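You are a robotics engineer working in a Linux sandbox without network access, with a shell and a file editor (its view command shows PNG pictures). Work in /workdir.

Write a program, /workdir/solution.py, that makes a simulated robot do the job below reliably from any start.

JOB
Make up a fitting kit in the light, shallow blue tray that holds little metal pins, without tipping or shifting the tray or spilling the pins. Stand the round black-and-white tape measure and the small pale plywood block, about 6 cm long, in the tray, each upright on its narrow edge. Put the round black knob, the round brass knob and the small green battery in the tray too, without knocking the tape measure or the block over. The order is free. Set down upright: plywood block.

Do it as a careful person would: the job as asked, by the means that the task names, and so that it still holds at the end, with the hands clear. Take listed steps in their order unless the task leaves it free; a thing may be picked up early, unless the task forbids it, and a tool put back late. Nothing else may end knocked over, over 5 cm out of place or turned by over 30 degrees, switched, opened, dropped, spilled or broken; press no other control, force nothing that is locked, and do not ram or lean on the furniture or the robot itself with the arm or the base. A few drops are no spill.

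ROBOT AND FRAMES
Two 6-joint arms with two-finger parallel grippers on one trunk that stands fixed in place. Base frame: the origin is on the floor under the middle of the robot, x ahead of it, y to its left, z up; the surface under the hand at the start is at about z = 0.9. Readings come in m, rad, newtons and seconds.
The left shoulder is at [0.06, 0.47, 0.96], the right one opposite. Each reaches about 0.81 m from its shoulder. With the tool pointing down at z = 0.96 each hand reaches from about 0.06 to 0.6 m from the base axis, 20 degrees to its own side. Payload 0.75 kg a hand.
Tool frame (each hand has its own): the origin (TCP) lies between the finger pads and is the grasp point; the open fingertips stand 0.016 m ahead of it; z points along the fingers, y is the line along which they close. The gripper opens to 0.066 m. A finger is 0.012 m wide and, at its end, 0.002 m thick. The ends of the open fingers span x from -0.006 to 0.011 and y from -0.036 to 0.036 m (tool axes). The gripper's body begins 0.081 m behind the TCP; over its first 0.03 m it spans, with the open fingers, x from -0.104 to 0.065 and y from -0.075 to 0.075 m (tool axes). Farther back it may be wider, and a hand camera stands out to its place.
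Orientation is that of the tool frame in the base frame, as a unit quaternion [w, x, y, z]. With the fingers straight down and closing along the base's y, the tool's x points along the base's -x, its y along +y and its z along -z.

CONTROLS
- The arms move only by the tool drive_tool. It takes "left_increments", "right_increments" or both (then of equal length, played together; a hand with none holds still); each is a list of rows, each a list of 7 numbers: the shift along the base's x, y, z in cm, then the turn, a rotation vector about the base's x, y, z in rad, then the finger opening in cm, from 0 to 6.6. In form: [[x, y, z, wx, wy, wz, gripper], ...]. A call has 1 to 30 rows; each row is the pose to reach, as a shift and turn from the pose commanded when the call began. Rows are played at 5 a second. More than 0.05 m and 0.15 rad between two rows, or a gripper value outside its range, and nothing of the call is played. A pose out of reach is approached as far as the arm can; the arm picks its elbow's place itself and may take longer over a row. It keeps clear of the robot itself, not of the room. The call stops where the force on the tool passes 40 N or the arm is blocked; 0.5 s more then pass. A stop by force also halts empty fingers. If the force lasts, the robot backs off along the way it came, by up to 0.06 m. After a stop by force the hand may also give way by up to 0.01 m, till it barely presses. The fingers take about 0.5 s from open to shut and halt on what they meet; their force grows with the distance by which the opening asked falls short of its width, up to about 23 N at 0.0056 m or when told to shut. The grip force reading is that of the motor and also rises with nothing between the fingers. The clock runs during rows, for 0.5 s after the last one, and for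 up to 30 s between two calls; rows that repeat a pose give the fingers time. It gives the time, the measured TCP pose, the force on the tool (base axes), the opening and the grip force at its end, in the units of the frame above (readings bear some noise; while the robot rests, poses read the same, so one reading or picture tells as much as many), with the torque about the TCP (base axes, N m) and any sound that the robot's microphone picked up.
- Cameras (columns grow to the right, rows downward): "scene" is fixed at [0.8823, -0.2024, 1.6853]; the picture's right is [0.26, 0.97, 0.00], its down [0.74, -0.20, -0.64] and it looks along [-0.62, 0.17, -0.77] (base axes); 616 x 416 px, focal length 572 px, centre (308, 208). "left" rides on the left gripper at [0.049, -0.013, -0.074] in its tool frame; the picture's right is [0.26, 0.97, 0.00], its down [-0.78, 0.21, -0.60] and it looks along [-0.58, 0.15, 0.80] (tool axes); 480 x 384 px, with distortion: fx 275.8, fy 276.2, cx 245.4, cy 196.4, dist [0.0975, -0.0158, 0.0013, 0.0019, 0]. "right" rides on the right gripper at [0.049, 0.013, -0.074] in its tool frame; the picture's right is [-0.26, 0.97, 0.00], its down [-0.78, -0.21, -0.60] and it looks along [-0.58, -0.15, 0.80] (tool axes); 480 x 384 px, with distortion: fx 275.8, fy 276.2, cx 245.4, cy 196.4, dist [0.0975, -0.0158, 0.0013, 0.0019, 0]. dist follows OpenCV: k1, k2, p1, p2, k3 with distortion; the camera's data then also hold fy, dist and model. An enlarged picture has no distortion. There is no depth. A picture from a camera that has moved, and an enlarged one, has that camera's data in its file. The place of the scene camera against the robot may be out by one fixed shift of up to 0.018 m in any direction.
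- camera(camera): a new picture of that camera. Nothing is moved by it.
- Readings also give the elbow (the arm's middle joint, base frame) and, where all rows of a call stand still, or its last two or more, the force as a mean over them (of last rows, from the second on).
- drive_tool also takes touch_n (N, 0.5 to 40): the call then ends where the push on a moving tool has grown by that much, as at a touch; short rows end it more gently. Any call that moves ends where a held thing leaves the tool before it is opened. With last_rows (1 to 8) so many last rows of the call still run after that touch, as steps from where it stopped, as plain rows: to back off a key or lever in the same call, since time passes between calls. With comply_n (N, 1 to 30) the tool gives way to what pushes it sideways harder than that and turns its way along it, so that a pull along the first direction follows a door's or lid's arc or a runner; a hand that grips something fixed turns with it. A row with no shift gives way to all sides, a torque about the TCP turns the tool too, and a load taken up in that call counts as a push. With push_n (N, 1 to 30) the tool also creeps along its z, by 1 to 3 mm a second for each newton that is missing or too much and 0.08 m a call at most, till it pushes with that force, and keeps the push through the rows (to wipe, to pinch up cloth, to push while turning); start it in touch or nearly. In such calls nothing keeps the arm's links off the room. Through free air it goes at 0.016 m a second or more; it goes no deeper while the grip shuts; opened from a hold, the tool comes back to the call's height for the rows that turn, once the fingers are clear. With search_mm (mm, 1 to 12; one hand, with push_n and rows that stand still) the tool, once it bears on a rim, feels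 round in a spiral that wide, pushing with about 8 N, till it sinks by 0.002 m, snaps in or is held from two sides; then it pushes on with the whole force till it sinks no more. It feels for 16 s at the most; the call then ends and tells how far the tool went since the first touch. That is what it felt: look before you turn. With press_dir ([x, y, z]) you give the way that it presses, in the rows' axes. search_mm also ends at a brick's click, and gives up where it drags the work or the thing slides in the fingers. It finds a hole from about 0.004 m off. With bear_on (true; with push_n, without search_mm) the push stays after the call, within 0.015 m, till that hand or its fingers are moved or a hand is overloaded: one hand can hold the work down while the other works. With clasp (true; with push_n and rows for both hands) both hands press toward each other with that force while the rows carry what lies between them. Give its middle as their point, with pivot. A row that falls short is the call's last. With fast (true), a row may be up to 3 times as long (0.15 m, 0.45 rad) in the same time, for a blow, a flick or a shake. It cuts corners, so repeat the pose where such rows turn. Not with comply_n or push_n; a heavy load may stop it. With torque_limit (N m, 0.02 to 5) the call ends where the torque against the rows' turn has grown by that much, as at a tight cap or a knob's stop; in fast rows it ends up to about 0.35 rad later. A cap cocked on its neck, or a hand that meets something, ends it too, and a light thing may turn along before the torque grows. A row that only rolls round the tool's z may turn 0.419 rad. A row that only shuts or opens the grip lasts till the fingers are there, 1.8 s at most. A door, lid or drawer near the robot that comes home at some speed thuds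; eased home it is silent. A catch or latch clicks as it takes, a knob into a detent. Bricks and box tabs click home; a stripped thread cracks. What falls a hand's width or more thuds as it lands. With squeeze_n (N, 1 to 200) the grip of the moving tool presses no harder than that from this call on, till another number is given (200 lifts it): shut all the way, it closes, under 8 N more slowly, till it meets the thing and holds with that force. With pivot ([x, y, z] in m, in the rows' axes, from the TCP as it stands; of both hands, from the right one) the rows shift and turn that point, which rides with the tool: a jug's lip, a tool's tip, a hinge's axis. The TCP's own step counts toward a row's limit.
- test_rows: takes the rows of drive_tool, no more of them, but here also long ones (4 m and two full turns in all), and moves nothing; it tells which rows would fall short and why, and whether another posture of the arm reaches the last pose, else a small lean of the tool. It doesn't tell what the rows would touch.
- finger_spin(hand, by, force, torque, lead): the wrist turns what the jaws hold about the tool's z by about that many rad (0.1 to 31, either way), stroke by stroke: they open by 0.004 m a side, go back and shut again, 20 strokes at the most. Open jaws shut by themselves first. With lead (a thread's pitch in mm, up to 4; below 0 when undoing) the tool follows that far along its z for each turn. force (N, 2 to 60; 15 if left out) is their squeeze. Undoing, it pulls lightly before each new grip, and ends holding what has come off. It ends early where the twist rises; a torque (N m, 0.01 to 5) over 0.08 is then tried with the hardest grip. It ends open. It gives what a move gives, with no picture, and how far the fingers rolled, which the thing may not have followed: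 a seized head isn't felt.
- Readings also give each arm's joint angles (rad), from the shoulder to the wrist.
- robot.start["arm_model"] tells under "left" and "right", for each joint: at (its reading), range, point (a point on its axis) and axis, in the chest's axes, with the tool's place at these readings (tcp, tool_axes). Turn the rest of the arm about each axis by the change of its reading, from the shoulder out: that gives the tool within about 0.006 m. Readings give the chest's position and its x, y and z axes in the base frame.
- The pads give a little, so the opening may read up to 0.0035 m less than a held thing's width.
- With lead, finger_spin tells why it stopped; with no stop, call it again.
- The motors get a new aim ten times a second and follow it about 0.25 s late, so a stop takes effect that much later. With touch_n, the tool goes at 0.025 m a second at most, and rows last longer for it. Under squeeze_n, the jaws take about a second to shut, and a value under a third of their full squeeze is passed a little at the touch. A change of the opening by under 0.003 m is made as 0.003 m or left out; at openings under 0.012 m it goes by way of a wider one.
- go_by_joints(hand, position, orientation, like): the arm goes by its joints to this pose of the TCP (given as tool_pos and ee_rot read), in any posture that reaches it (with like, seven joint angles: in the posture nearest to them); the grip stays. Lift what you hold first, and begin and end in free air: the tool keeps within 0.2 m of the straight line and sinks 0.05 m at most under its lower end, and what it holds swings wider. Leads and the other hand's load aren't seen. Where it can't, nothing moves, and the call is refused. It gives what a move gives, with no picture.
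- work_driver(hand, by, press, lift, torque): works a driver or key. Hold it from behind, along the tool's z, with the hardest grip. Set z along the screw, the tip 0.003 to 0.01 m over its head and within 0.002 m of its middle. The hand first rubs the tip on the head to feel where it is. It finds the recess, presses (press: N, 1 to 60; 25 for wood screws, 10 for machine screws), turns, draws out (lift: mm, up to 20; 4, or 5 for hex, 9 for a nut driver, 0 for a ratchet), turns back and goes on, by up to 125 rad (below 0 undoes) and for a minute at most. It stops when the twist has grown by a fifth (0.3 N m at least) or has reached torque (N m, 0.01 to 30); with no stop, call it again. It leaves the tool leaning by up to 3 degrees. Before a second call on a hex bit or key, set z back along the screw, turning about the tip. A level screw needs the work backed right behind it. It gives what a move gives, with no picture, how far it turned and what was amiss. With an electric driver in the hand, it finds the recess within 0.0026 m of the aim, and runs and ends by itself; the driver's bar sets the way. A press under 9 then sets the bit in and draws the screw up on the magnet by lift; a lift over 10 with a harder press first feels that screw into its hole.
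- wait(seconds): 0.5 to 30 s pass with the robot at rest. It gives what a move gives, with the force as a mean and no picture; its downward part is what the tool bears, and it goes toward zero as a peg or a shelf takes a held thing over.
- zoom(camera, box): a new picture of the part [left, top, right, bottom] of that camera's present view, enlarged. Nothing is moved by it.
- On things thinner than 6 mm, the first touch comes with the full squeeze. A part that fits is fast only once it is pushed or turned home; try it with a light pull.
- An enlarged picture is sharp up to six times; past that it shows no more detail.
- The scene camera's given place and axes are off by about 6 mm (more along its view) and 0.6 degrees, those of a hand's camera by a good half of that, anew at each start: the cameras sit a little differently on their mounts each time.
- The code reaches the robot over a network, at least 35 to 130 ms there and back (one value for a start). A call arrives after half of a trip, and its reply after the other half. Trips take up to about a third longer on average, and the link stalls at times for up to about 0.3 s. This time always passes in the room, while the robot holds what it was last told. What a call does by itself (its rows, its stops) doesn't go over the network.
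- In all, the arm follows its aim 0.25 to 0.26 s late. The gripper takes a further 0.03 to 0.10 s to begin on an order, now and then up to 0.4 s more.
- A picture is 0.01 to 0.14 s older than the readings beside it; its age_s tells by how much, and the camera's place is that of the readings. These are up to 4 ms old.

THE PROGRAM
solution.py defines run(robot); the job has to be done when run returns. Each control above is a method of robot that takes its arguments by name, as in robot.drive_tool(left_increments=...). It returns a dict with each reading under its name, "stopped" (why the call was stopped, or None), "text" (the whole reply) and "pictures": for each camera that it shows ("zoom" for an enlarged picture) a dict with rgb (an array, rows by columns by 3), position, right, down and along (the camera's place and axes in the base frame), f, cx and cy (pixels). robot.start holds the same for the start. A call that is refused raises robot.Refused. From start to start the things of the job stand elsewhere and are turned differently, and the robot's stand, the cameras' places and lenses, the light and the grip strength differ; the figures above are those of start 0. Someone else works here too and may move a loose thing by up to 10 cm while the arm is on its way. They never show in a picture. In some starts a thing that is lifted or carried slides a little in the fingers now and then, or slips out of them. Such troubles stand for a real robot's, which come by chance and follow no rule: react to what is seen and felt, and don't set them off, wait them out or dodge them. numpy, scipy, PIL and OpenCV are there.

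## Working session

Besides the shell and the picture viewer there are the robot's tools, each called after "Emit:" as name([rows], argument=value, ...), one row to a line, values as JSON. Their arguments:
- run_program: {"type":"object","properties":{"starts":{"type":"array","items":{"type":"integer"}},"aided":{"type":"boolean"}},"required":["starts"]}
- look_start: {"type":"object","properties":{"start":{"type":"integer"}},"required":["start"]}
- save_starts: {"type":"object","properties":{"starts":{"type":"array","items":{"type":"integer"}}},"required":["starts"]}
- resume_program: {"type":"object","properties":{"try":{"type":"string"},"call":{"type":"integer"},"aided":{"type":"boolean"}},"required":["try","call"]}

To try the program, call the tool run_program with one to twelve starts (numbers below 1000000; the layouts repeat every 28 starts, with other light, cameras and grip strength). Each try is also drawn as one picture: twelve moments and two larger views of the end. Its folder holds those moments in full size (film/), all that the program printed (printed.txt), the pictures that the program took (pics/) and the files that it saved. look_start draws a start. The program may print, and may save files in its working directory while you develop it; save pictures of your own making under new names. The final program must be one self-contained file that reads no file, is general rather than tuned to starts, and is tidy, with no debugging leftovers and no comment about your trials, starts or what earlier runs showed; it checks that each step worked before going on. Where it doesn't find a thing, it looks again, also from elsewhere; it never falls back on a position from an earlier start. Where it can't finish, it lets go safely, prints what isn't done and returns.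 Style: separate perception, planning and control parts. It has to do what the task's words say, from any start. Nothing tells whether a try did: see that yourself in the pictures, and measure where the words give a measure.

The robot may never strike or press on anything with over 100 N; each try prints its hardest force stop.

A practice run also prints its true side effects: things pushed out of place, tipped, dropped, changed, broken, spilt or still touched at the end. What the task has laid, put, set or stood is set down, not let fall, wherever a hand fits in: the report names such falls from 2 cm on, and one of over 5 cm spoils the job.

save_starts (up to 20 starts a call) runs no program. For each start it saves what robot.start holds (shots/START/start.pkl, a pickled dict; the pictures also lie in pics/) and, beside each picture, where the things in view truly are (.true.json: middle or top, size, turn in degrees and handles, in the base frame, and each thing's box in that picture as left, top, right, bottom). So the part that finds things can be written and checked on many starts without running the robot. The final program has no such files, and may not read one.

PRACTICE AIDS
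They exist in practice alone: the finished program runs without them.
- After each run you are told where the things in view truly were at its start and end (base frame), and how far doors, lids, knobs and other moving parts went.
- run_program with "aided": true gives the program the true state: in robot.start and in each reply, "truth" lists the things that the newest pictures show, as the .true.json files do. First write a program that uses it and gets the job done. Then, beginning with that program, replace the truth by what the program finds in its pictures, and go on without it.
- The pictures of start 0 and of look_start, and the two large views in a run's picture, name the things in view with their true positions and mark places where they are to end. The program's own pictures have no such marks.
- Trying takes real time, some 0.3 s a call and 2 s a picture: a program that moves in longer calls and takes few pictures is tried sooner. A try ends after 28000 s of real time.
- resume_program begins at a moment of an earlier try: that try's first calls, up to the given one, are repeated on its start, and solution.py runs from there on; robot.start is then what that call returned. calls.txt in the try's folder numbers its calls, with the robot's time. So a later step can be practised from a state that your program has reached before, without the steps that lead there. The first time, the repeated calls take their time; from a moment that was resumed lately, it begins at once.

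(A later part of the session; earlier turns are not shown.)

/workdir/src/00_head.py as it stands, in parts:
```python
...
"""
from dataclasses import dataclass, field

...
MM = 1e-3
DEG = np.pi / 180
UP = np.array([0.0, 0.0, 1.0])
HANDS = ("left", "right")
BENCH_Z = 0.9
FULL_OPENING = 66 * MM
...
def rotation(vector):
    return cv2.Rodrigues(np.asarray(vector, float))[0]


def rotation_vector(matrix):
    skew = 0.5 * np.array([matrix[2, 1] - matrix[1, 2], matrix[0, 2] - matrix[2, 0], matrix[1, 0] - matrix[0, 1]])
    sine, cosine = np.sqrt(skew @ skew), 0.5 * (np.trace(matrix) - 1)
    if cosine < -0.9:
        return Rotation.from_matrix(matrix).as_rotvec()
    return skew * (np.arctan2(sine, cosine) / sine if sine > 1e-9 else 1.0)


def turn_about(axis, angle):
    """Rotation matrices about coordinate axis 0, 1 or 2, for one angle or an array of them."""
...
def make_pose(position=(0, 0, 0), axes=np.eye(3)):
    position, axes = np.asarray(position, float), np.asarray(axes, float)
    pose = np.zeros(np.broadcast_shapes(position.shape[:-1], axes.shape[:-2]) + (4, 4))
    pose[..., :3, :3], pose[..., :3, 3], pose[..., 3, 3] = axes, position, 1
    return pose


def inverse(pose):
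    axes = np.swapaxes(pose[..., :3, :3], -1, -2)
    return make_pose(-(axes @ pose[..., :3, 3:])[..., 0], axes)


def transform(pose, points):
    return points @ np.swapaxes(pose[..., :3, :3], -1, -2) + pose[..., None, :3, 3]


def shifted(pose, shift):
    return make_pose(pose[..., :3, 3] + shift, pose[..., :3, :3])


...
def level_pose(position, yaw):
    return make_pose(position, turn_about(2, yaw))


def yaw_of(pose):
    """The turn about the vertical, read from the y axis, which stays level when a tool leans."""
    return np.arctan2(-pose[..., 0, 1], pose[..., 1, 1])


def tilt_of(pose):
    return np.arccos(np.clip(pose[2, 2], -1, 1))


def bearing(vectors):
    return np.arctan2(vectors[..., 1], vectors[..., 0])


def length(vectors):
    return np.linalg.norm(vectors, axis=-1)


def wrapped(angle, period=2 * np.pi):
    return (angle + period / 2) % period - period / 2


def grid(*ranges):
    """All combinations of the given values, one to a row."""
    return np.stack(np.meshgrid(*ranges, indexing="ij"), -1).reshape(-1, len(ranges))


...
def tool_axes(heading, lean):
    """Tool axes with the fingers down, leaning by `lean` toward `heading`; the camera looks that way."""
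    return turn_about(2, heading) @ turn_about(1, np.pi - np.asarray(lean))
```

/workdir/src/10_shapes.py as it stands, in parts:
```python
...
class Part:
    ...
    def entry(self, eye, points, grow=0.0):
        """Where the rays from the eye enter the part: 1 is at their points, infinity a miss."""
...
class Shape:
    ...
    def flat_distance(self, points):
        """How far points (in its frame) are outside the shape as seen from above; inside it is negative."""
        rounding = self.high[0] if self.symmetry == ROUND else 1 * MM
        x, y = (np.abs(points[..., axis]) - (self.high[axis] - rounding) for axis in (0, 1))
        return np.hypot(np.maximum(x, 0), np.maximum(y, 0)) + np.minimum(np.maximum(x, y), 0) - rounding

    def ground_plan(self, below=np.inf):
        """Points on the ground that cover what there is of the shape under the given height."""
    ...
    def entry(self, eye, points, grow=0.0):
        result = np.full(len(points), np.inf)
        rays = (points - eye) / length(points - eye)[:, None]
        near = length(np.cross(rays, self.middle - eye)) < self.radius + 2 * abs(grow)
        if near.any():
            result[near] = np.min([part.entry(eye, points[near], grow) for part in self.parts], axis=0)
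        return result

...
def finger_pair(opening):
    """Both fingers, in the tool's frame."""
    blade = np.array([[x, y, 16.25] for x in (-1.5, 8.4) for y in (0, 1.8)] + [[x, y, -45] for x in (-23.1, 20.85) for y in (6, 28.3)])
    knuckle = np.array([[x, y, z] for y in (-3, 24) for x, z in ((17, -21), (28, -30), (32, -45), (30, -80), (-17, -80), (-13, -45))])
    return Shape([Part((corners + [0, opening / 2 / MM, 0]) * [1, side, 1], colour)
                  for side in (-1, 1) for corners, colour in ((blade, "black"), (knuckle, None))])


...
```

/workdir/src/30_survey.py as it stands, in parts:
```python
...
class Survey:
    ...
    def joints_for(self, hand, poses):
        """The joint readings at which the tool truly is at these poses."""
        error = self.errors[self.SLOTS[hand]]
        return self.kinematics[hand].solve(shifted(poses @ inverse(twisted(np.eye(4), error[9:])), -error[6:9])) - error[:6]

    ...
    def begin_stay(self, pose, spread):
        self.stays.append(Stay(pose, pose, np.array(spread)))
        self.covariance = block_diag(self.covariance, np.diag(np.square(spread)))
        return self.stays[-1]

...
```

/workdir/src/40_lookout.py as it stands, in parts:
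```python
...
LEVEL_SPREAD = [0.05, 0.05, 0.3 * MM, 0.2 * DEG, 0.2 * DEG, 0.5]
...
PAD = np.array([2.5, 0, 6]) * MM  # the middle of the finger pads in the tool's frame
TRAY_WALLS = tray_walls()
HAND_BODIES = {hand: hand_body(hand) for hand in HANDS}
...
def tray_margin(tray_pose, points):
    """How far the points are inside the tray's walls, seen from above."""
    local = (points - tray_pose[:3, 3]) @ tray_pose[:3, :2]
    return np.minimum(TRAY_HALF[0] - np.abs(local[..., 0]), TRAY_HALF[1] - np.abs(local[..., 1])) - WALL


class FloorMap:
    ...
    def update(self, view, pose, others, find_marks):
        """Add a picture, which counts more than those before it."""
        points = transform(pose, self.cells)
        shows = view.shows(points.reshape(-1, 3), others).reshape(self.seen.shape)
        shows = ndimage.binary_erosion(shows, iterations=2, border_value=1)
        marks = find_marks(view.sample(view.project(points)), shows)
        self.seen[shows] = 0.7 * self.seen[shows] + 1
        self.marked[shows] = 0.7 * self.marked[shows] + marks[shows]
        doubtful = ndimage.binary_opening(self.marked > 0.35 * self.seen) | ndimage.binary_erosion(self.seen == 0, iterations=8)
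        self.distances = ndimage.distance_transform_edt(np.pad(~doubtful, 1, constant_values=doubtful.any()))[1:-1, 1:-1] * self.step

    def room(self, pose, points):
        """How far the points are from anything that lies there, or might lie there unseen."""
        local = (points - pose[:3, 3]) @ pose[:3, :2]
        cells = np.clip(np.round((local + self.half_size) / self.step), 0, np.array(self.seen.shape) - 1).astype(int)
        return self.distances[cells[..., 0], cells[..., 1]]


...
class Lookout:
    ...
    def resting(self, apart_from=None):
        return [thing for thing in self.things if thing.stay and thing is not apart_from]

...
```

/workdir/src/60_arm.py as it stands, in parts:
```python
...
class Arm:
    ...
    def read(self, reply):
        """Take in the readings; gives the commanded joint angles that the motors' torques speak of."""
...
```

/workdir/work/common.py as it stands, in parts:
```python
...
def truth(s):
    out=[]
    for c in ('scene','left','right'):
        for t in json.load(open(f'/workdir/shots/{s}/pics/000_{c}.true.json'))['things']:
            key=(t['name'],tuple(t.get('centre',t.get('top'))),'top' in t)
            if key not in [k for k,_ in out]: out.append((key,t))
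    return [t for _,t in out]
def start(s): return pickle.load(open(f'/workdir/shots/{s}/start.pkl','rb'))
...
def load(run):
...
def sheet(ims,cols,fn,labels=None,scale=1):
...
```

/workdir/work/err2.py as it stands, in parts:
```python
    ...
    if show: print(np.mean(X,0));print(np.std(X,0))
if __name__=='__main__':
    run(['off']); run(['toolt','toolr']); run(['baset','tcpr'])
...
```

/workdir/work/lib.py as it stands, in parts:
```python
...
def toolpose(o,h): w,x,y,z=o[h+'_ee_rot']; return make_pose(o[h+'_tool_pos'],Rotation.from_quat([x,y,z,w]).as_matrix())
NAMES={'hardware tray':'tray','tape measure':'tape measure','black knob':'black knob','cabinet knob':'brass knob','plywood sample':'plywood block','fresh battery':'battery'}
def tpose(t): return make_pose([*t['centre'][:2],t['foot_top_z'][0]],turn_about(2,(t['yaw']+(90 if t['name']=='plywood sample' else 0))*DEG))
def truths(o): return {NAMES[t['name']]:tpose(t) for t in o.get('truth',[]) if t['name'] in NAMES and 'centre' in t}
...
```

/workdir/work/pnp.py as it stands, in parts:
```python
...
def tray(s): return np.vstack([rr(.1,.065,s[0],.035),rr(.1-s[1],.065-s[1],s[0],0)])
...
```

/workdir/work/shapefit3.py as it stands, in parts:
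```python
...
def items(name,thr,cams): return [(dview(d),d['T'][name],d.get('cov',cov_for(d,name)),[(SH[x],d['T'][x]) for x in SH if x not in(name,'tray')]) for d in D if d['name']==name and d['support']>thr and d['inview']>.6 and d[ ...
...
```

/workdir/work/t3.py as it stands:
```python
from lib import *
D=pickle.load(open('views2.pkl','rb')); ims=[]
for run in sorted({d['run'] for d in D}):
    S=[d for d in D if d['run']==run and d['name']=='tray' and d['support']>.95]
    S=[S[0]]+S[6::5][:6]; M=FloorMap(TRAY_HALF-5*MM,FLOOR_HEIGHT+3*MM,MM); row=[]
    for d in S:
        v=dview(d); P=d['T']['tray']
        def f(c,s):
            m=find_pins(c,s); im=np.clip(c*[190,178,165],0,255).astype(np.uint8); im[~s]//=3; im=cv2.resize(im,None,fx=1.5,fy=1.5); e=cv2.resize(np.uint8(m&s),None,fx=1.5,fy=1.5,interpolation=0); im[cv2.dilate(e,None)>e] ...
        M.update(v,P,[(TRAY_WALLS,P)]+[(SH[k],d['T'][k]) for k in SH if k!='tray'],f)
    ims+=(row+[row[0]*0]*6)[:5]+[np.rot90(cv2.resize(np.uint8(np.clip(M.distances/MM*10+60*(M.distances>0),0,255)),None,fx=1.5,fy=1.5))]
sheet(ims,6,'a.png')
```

View /workdir/work/a.png

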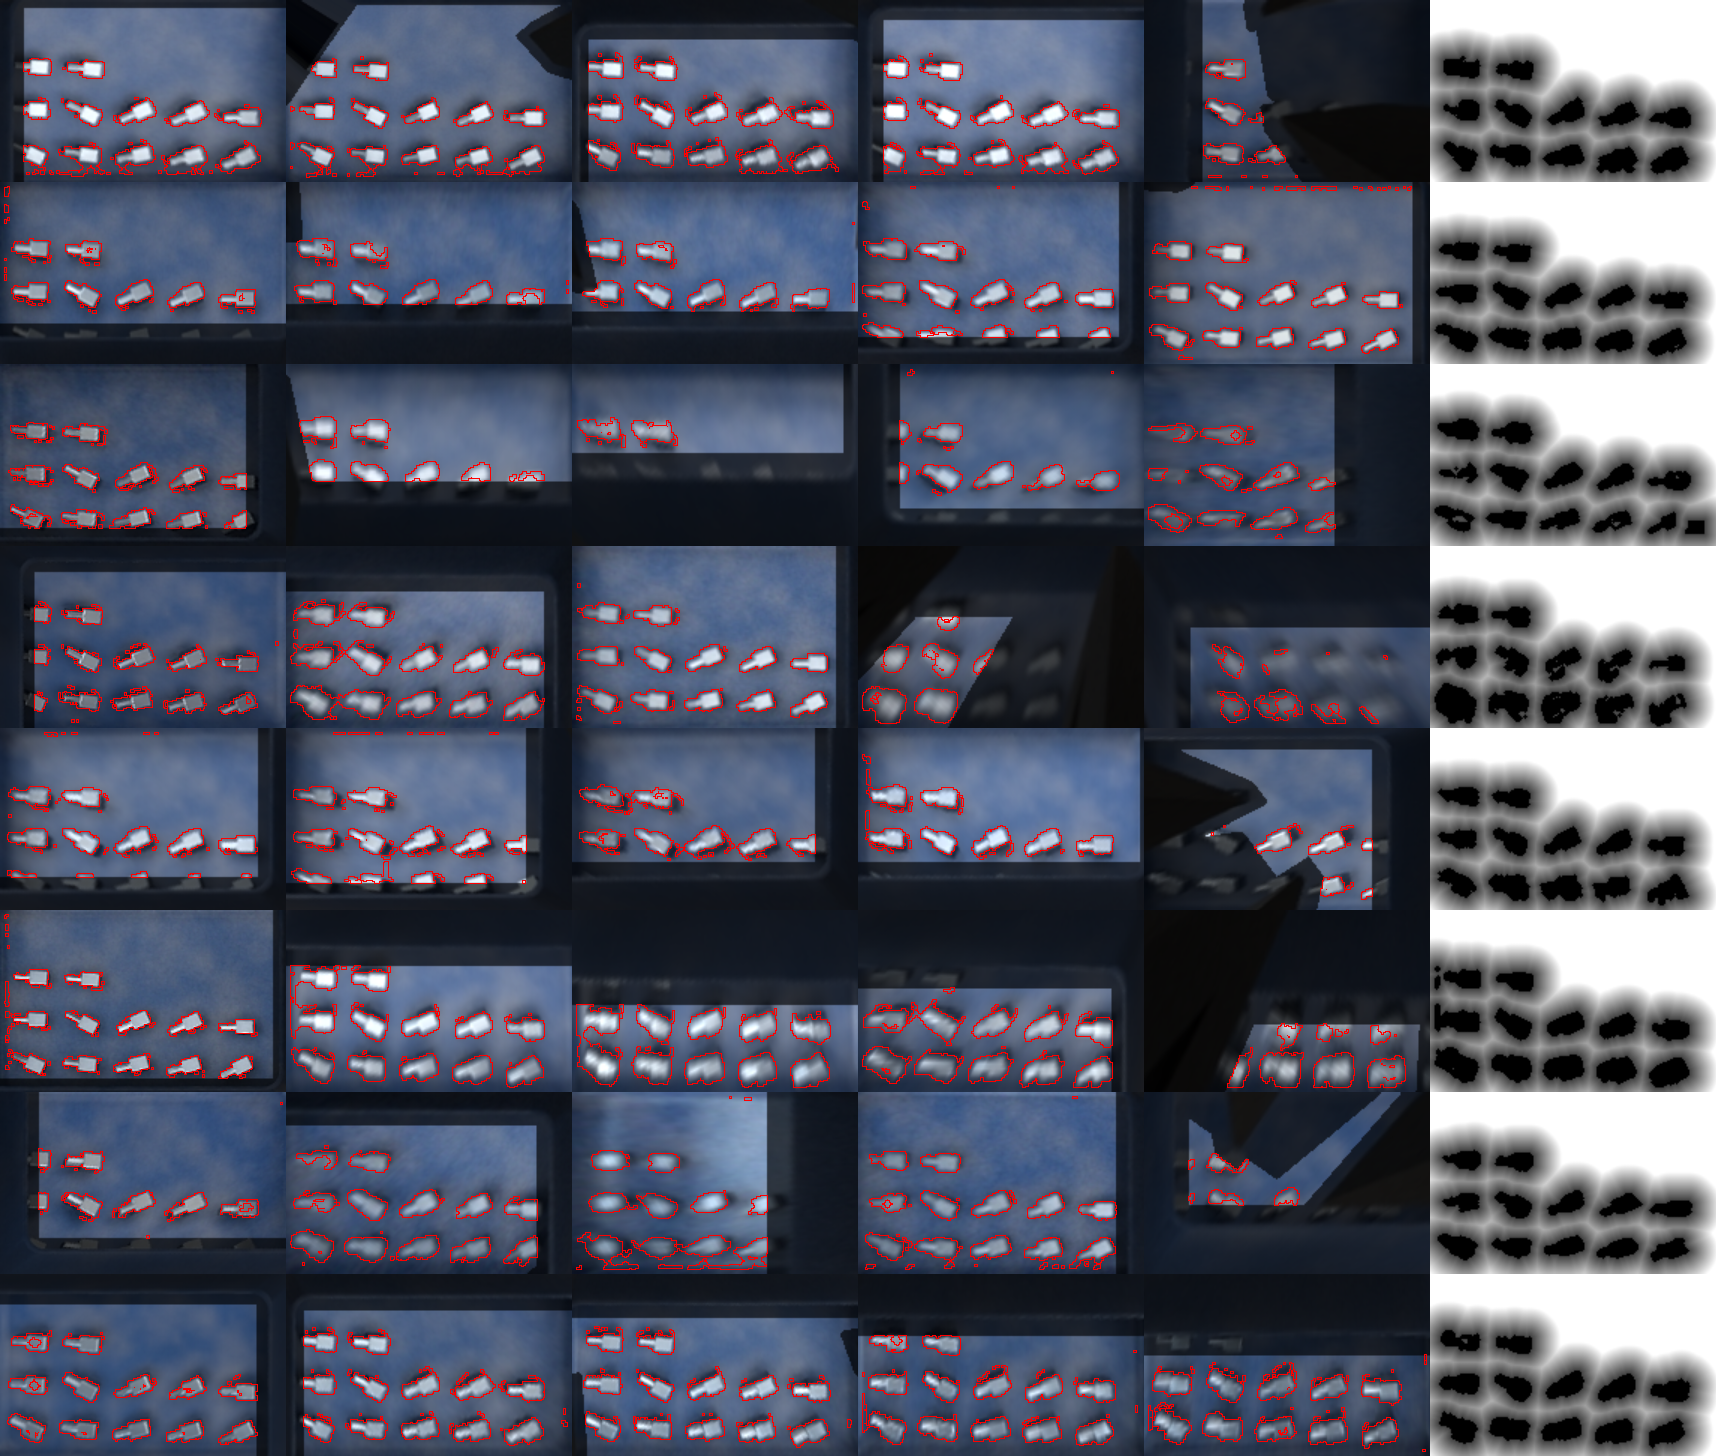

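```bash
cd /workdir/src; python - <<'E'
s=open('40_lookout.py').read()
s=s.replace('''"""Add a picture, which counts more than those before it."""''','''"""Add a picture. The newer and the sharper it is, the more it counts."""''')
s=s.replace('''        self.seen[shows] = 0.7 * self.seen[shows] + 1
        self.marked[shows] = 0.7 * self.marked[shows] + marks[shows]
''','''        rays = points[shows] - view.eye
        weights = np.minimum(view.focal[0] * self.step * rays[:, 2] ** 2 / length(rays) ** 3, 1) ** 2
        self.seen[shows] = 0.8 * self.seen[shows] + weights
        self.marked[shows] = 0.8 * self.marked[shows] + weights * marks[shows]
''')
open('40_lookout.py','w').write(s)
E
cat > 50_plan.py <<'E'


# ======================================================================================
# Planning, part 1: clearances, grips and paths.
# Everything on the bench counts as a column, so a pose that is clear can be left straight up.
# Choices are ranked by a cost in which 1 is a slight risk and NO_GO or more rules them out.
# ======================================================================================

NO_GO = 100.0
STOPOVER_COST = 3.0
CLUTTER_HEIGHT = 24 * MM  # of the boards and other flat things that lie about
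HOVER = RIM_HEIGHT + 10 * MM
SIDE_PLAY = 5 * MM  # between each open finger and the thing
LEANS = np.arange(-35, 56, 5) * DEG


def risk(gap):
    return np.where(gap > 1 * MM, 8 * np.exp(-np.abs(gap) / (2.5 * MM)), NO_GO - gap / MM)


def least_gap(beside, above):
    return np.where((beside > 0) & (above > 0), np.hypot(beside, above), np.maximum(beside, above)).min(-1)


def gap_to_thing(points, shape, pose):
    local = (points - pose[..., None, :3, 3]) @ pose[..., :3, :3]
    return least_gap(shape.flat_distance(local), local[..., 2] - shape.high[2])


def gap_to_tray(points, tray_pose, inside):
    margin = tray_margin(tray_pose, points)
    return least_gap(margin if inside else -margin - WALL, points[..., 2] - BENCH_Z - RIM_HEIGHT)


BODY_POINTS = 42


def hand_points(hand, opening):
    """Points that outline the hand in the tool's frame: first the body's, then the fingers'."""
    rail, _, camera, housing = ((part.corners.min(0), part.corners.max(0)) for part in HAND_BODIES[hand].parts)
    body = [grid(*map(np.linspace, high, low, counts))
            for (low, high), counts in ((rail, (3, 7, 1)), (camera, (2, 3, 2)), (housing, (3, 3, 1)))]
    blade = finger_pair(opening).parts[2].corners
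    finger = np.vstack([*(np.linspace(blade[k], blade[k + 4], 11 if k % 2 else 5) for k in range(4)),
                        grid([30 * MM], [opening / 2, opening / 2 + 24 * MM], [-32 * MM])])
    return np.vstack([*body, finger, finger * [1, -1, 1]])


@dataclass(eq=False)
class Grip:
    """A way to hold a shape: the tool's pose and the open hand's outline, both in the shape's frame."""
    hand: str
    shape: Shape
    pose: np.ndarray
    points: np.ndarray
    width: float
    cost: float

    @property
    def opening(self):
        return min(self.width + 2 * SIDE_PLAY, FULL_OPENING)

    def backed_off(self, share=1.0):
        """The tool's pose drawn back along the fingers; at a share of 1 they are well above the thing."""
        distance = (self.shape.high[2] - self.pose[2, 3] + 34 * MM) / max(-self.pose[2, 2], 0.7)
        return shifted(self.pose, -self.pose[:3, 2] * distance * share)


@cache
def grips_on(shape):
    """Grips that close level across the shape, with every lean about the line of closing."""
    grips = []
    for quarter in {ROUND: [0], 1: [0, 2], 2: [0, 1, 2, 3]}[shape.symmetry]:
        across = 1 - quarter % 2
        width, hold = 2 * shape.high[across], shape.hold * (np.arange(3) != across)
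        hold[2] = max(hold[2], 14 * MM, shape.high[2] - 24 * MM)
        if width < FULL_OPENING - 5 * MM:
            for hand in HANDS:
                points = hand_points(hand, min(width + 2 * SIDE_PLAY, FULL_OPENING))
                for lean, axes in zip(LEANS, tool_axes(quarter * np.pi / 2, LEANS)):
                    pose = make_pose(hold - axes @ PAD, axes)
                    cost = 0.8 * (lean - 5 * DEG) ** 2 + max(width - 40 * MM, 0) / (8 * MM)
                    grips.append(Grip(hand, shape, pose, transform(pose, points), width, cost))
    return grips


def resting_pose(thing):
    """The thing's pose, made level unless it is plainly tilted."""
    if tilt_of(thing.pose) > 10 * DEG:
        return thing.pose
    axes = turn_about(2, yaw_of(thing.pose))
    return make_pose(transform(thing.pose, thing.shape.hold[None])[0] - axes @ thing.shape.hold, axes)


def plan_path(survey, hand, start, goal, points, obstacles, headroom):
    """Tool poses that lead from above the start to above the goal, as low as the obstacles allow.
    The wrist swings about the shoulder, on one of several arcs."""
    shoulder, hand_length = survey.kinematics[hand].shoulder, survey.kinematics[hand].hand
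    ends = np.array([start, goal])
    wrists = ends[:, :3, 3] - ends[:, :3, 2] * hand_length - shoulder
    yaws = bearing(wrists) + wrapped(yaw_of(ends) - bearing(wrists))
    leans = turn_about(2, -yaws) @ ends[:, :3, :3]
    shares, radii, bearings, heights, yaws = np.linspace(*np.c_[[0, 1], length(wrists[:, :2]), bearing(wrists), ends[:, 2, 3], yaws], 61).T
    axes = turn_about(2, yaws) @ [rotation(share * rotation_vector(leans[1] @ leans[0].T)) @ leans[0] for share in shares]
    for beside, above in ((18 * MM, headroom), (10 * MM, 8 * MM), (4 * MM, 6 * MM)):
        paths = []
        for bulge in np.array([0, -30, 30, -60, 60, -100, 100, -150]) * MM:
            outward = (radii + bulge * np.sin(np.pi * shares))[:, None] * np.c_[np.cos(bearings), np.sin(bearings)]
            poses = make_pose(np.c_[shoulder[:2] + outward + axes[:, :2, 2] * hand_length, heights], axes)
            swept = transform(poses, points)
            ground = np.full(swept.shape[:2], BENCH_Z + RIM_HEIGHT)
            for thing in obstacles:
                over = thing.shape.flat_distance(transform(inverse(level_pose(thing.middle, yaw_of(thing.pose))), swept)) < beside
                ground[over] = np.maximum(ground[over], transform(thing.pose, thing.shape.corners)[:, 2].max())
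            needed = ndimage.maximum_filter1d(heights + np.maximum(ground + above - swept[..., 2], 0).max(1), 3)
            poses[:, 2, 3] = np.minimum(np.maximum.accumulate(needed), np.maximum.accumulate(needed[::-1])[::-1])
            joints = survey.joints_for(hand, poses)
            if survey.kinematics[hand].slack(joints).min() > -0.06 and np.abs(np.diff(joints, axis=0)).max() < 0.4:
                paths.append((poses[:, 2, 3].max() + 0.1 * abs(bulge), poses))
        if paths:
            return min(paths, key=lambda path: path[0])[1]
    return None


def viewing_poses(survey, hand, target):
    """Tool poses within reach, well above the bench, from which the target shows between the open fingers."""
    eye = survey.mounts[hand][:3, 3]
    sight = np.array([12, 0, 16]) * MM - eye
    turns, leans, distances = grid(np.arange(-75, 76, 15) * DEG, np.arange(-20, 36, 7) * DEG, np.arange(0.22, 0.37, 0.03)).T
    axes = tool_axes(bearing(target - survey.kinematics[hand].shoulder) + turns, leans)
    poses = make_pose(target - (axes @ (eye + distances[:, None] * sight / length(sight))[..., None])[..., 0], axes)
    return poses[(survey.slack(hand, poses) > 0.1) & (poses[:, 2, 3] > BENCH_Z + 0.125) & (poses[:, 0, 3] > 0.22)]


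def most_telling(survey, hand, poses, tray, pins):
    """The viewing pose that would tell most about the arm's errors and about the unseen part of the tray's floor."""
    unseen = pins.cells[::4, ::4][pins.seen[::4, ::4] == 0]
    worths = []
    for pose, joints in zip(poses, survey.joints_for(hand, poses)):
        eye = transform(inverse(tray.pose) @ pose, survey.mounts[hand][None, :3, 3])[0]
        noise = np.repeat([1 * MM, 0.4 * DEG], 3) * (length(eye) / 0.25) ** 2
        doubt = survey.doubt((hand, joints), tray.stay) / np.outer(noise, noise)
        worths.append(np.linalg.slogdet(np.eye(6) + doubt)[1] + 0.01 * (TRAY_WALLS.entry(eye, unseen) > 1).sum())
    return poses[np.argmax(worths)]


# ======================================================================================
# Planning, part 2: where in the tray each thing goes, in which grip and in what order.
# ======================================================================================

@dataclass(eq=False)
class Transfer:
    """One pick and place. The grip refers to `frame`, a pose within the thing's frame as it rests now."""
    thing: Thing
    frame: np.ndarray
    grip: Grip
    target: np.ndarray
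    into_tray: bool

    @property
    def source(self):
        return resting_pose(self.thing) @ self.frame


class Spots:
    """Ways to set one thing down: for each a grip, a pose, a cost and the outline of hand and thing."""

    def __init__(self, shape, grips, poses, costs):
        self.shape, self.grips, self.poses, self.costs = shape, grips, poses, costs
        outlines = np.array([np.vstack([grip.points, shape.ground_plan()]) for grip in grips_on(shape)])
        self.points = transform(poses, outlines[grips]).astype(np.float32)


class Planner:
    def __init__(self, survey, lookout):
        self.survey, self.lookout = survey, lookout
        self.random = np.random.default_rng(0)
        self.earlier = {}  # the last plan, in its order: each thing's shape and its pose in the tray
        self.no_stopover = set()  # (thing, hand) for which no stopover could be found
        self.footholds = []  # points where things have been seen to rest on the bench

    def reach_cost(self, hand, poses):
        slack = np.minimum(self.survey.slack(hand, poses), self.survey.slack(hand, shifted(poses, HOVER * UP)))
        return np.where(slack > 0, 1.5 * np.exp(-np.abs(slack) / 0.06), NO_GO)

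    def hand_cost(self, grip, poses, inside, obstacles):
        """The cost of having the open hand in this grip, for each of these poses of the thing."""
        costs = self.reach_cost(grip.hand, poses @ grip.pose)
        usable = costs < NO_GO
        points = transform(poses[usable], grip.points)
        costs[usable] += (risk(gap_to_tray(points, self.lookout.tray.pose, inside))
                          + np.interp(points[:, :BODY_POINTS, 2].min(1) - BENCH_Z - CLUTTER_HEIGHT,
                                      np.array([-16, -15, 0, 4, 10]) * MM, [NO_GO, 12, 6, 1, 0])
                          + sum(risk(gap_to_thing(points, other.shape, other.pose)) for other in obstacles))
        return costs

    def pick_costs(self, thing, obstacles):
        """For each grip and each turn at which the thing looks the same, the cost of picking it up: by itself,
        and then what each obstacle adds to that."""
        frames = level_pose((0, 0, 0), np.arange(thing.shape.symmetry) * 2 * np.pi / thing.shape.symmetry)
        poses, inside = resting_pose(thing) @ frames, tray_margin(self.lookout.tray.pose, thing.middle) > 0
        costs = []
        for grip in grips_on(thing.shape):
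            approach = np.vstack([grip.points + (grip.backed_off(share) - grip.pose)[:3, 3] for share in (0, 0.3, 0.65, 1)])
            twist = self.survey.joints_for(grip.hand, poses @ grip.pose)[:, 5]
            costs.append([self.hand_cost(grip, poses, inside, ()) + 0.03 * twist ** 2
                          + NO_GO * (self.survey.slack(grip.hand, poses @ grip.backed_off()) < 0),
                          *(risk(gap_to_thing(transform(poses, approach), other.shape, other.pose) - 2 * MM) for other in obstacles)])
        return frames, np.swapaxes(costs, 0, 1)

    def pin_room(self, shape, poses):
        return self.lookout.pins.room(self.lookout.tray.pose, transform(poses, shape.ground_plan(PIN_HEIGHT))).min(-1)

    def footing_cost(self, thing, poses, obstacles):
        """The cost of the thing's resting at these poses in the tray. Only what can't topple may lie on pins."""
        shape = thing.shape
        points = transform(poses, shape.ground_plan())
        on_pins = NO_GO if thing.must_stand else 5.0 if shape.symmetry == ROUND or shape.high[2] > 2 * shape.high[1] else 0.7
        return (np.minimum(risk(self.pin_room(shape, poses) + 0.9 * MM), on_pins)
                + risk(tray_margin(self.lookout.tray.pose, points).min(-1))
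                + sum(risk(gap_to_thing(points, other.shape, other.pose)) for other in obstacles))

    def luckiest(self, costs, count, chance):
        """The indices of about the cheapest, with a chance for others."""
        ranks = np.argsort(costs - chance * self.random.gumbel(size=len(costs)))[:count]
        return ranks[costs[ranks] < NO_GO]

    def spots_among(self, thing, poses, obstacles, grip_costs, chance):
        footing = self.footing_cost(thing, poses, obstacles)
        kept = self.luckiest(footing, 900, 2 * chance)
        grips = np.flatnonzero(grip_costs < NO_GO)
        costs = np.array([footing[kept] + grip.cost + self.hand_cost(grip, poses[kept], True, obstacles)
                          for grip in np.array(grips_on(thing.shape))[grips]]).reshape(len(grips), len(kept))
        rows, columns = np.divmod(self.luckiest((costs + grip_costs[grips, None]).ravel(), 900, chance), max(len(kept), 1))
        return Spots(thing.shape, grips[rows], poses[kept[columns]], costs[rows, columns])

    def scattered(self, pose, count, shift, turn):
        """The level pose itself, and others around it."""
        steps = self.random.normal(size=(count, 3)) * self.random.random((count, 1)) * (np.arange(count) > 0)[:, None]
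        return level_pose(pose[:3, 3] + steps * [shift, shift, 0], yaw_of(pose) + steps[:, 2] * turn)

    def arrange(self, things):
        """Find an order, and for each thing a grip and a pose in the tray, that all go together.
        Gives (thing, grip, pose) in that order; a thing that has no place is left out."""
        tray_pose = self.lookout.tray.pose
        fixed = [other for other in self.lookout.resting() if other not in things]
        tables, fallbacks, spots = {}, {}, {}

        def grip_costs(thing, later):
            counted = [True] + [other in fixed or other in later for other in self.lookout.resting(thing)]
            return np.minimum(tables[thing][counted].sum(0).min(1), fallbacks[thing])

        def improve(order, spots, chosen, chances):
            """Move each thing in turn to its best spot among the others; gives the total cost."""
            for chance in chances:
                total = 0.0
                for rank, thing in enumerate(order):
                    own = spots[thing]
                    costs = own.costs + grip_costs(thing, order[rank + 1:])[own.grips]
                    for other in order[:rank]:
                        gaps = gap_to_thing(own.points, other.shape, np.float32(spots[other].poses[chosen[other]]))
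                        costs += risk(gaps) + 0.15 * (other.must_stand and not thing.must_stand)
                    hindrance = sum(risk(gap_to_thing(spots[other].points[chosen[other]], thing.shape, np.float32(own.poses)))
                                    for other in order[rank + 1:] if other in chosen)
                    chosen[thing] = np.argmin(costs + hindrance - chance * self.random.gumbel(size=len(costs)))
                    total += costs[chosen[thing]]
            return total

        for thing in things:
            tables[thing] = self.pick_costs(thing, self.lookout.resting(thing))[1]
            fallbacks[thing] = np.array([NO_GO if (thing, grip.hand) in self.no_stopover else STOPOVER_COST + tables[thing][0].min()
                                         for grip in grips_on(thing.shape)])
            places = self.random.uniform(-1, 1, (20000, 3)) * [*(TRAY_HALF - 15 * MM), np.pi]
            poses = level_pose(np.c_[places[:, :2], np.full(len(places), FLOOR_HEIGHT)], places[:, 2])
            if thing in self.earlier:
                poses[:40] = self.scattered(self.earlier[thing], 40, 1 * MM, 1 * DEG)
            spots[thing] = self.spots_among(thing, tray_pose @ poses, fixed, grip_costs(thing, ()), 1.0)
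        things = [thing for thing in things if len(spots[thing].costs)]
        drafts = []
        if set(things) <= set(self.earlier):
            drafts.append((0.0, {thing: tray_pose @ pose for thing, pose in self.earlier.items() if thing in things}))
        for _ in range(2 * len(things) ** 2):
            order, chosen = list(self.random.permutation(things)), {}
            total = improve(order, spots, chosen, (1.0, 0.4, 0, 0))
            drafts.append((total, {thing: spots[thing].poses[chosen[thing]] for thing in order}))
        for count, shift, turn in ((4, 7 * MM, 14 * DEG), (2, 4 * MM, 8 * DEG)):
            drafts, rough = [], sorted(drafts, key=lambda draft: draft[0])[:count]
            for _, layout, *_ in rough:
                near = {thing: self.spots_among(thing, self.scattered(pose, 150, shift, turn), fixed, grip_costs(thing, ()), 0.3)
                        for thing, pose in layout.items()}
                order = [thing for thing in layout if len(near[thing].costs)]
                chosen = {thing: np.abs((near[thing].poses - layout[thing]) * [1, 1, 1, 30]).sum((1, 2)).argmin() for thing in order}
                total = improve(order, near, chosen, (0.1, 0, 0, 0)) + NO_GO * (len(layout) - len(order))
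                drafts.append((total, {thing: near[thing].poses[chosen[thing]] for thing in order},
                               {thing: grips_on(thing.shape)[near[thing].grips[chosen[thing]]] for thing in order}))
        self.total, layout, grips = min(drafts, key=lambda draft: draft[0], default=(0, {}, {}))
        self.earlier = {thing: inverse(tray_pose) @ pose for thing, pose in layout.items()}
        return [(thing, grips[thing], pose) for thing, pose in layout.items()]
E
sed -i 's/^from dataclasses import dataclass, field/from dataclasses import dataclass, replace\nfrom functools import cache/' 00_head.py
cd ../work; cat > plantest.py <<'E'
from lib import *
class R: pass
def world(s):
    r=R(); r.start=start(s); sv=Survey(r.start); lk=Lookout(r,sv,{}); TT=truth(s); T=truths({'truth':TT})
    for t in [lk.tray]+lk.things:
        if t.name in T: t.shape=t.stances[0]; t.stay=sv.begin_stay(T[t.name],LEVEL_SPREAD)
    lk.pins=pickle.load(open('pinmap.pkl','rb'))
    return sv,lk,Planner(sv,lk)
def picture(lk,plan,k=2):
    im=np.zeros((200*k,240*k,3),np.uint8); Ti=inverse(lk.tray.pose)
    px=lambda P:((transform(Ti,P)[:,:2]/MM*[1,-1]+[120,100])*k).round().astype(np.int32)
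    for u in px(transform(lk.tray.pose,lk.pins.cells[lk.pins.distances==0])): cv2.circle(im,tuple(u),1,(110,110,110),-1)
    cv2.rectangle(im,(23*k,38*k),(217*k,162*k),(60,90,255),2)
    col={'tape measure':(255,255,255),'plywood block':(255,170,120),'battery':(0,255,0),'brass knob':(255,255,0),'black knob':(255,0,255)}
    for i,(t,g,P) in enumerate(plan):
        cv2.polylines(im,[cv2.convexHull(px(transform(P,t.shape.corners)))],True,col[t.name],2); W=transform(P,g.points)
        for u in px(W[W[:,2]<.945]): cv2.circle(im,tuple(u),1,col[t.name],-1)
        cv2.putText(im,f'{i+1}{g.hand[0]}{round(np.arccos(-g.pose[2,2])/DEG)}',tuple(px(P[None,:3,3])[0]+[-16,5]),0,.45,col[t.name],1)
    for h,c in zip(HANDS,((0,255,255),(255,0,0))):
        d=lk.survey.kinematics[h].shoulder-lk.tray.pose[:3,3]; cv2.circle(im,tuple(px((lk.tray.pose[:3,3]+d/length(d)*.097)[None])[0]),5,c,-1)
    return im
if __name__=='__main__':
    ims=[];lab=[]
    for s in map(int,sys.argv[2:]):
        sv,lk,pl=world(s); t=time.time(); plan=pl.arrange(lk.resting())
        st=[th.name[:5] for i,(th,g,P) in enumerate(plan) if pl.pick_costs(th,[p[0] for p in plan[i+1:]])[1].sum(0)[grips_on(th.shape).index(g)].min()>STOPOVER_COST+.5]
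        print(s,len(lk.resting()),len(plan),round(pl.total,1),st,round(time.time()-t),flush=True); ims.append(picture(lk,plan)); lab.append(f'{s} {pl.total:.1f} {st}')
    sheet(ims,4,sys.argv[1],lab)
E
cat >> t3.py <<'E'
pickle.dump(M,open('pinmap.pkl','wb'))
E
python t3.py; export OMP_NUM_THREADS=1 OPENBLAS_NUM_THREADS=1; (python plantest.py b.png 1 3 5 7 9 11 13 15 > b.txt 2>&1 &); timeout 550 python plantest.py a.png 0 2 4 6 8 10 12 14; sleep 5; cat b.txt
```

```text
0 5 5 5.7 [] 21
2 5 5 9.0 ['tape '] 21
4 5 5 13.4 ['tape '] 21
6 5 5 5.0 [] 21
8 5 5 6.2 [] 20
10 5 5 5.3 [] 22
12 5 5 5.1 [] 23
14 5 5 7.3 ['plywo'] 23
1 5 5 5.3 [] 22
3 5 5 11.6 ['black'] 20
5 5 5 3.9 [] 23
7 5 5 8.3 ['batte'] 21
9 5 5 6.0 [] 21
11 5 5 4.1 [] 23
13 5 5 7.4 [] 21
15 5 5 8.1 ['plywo'] 23
```

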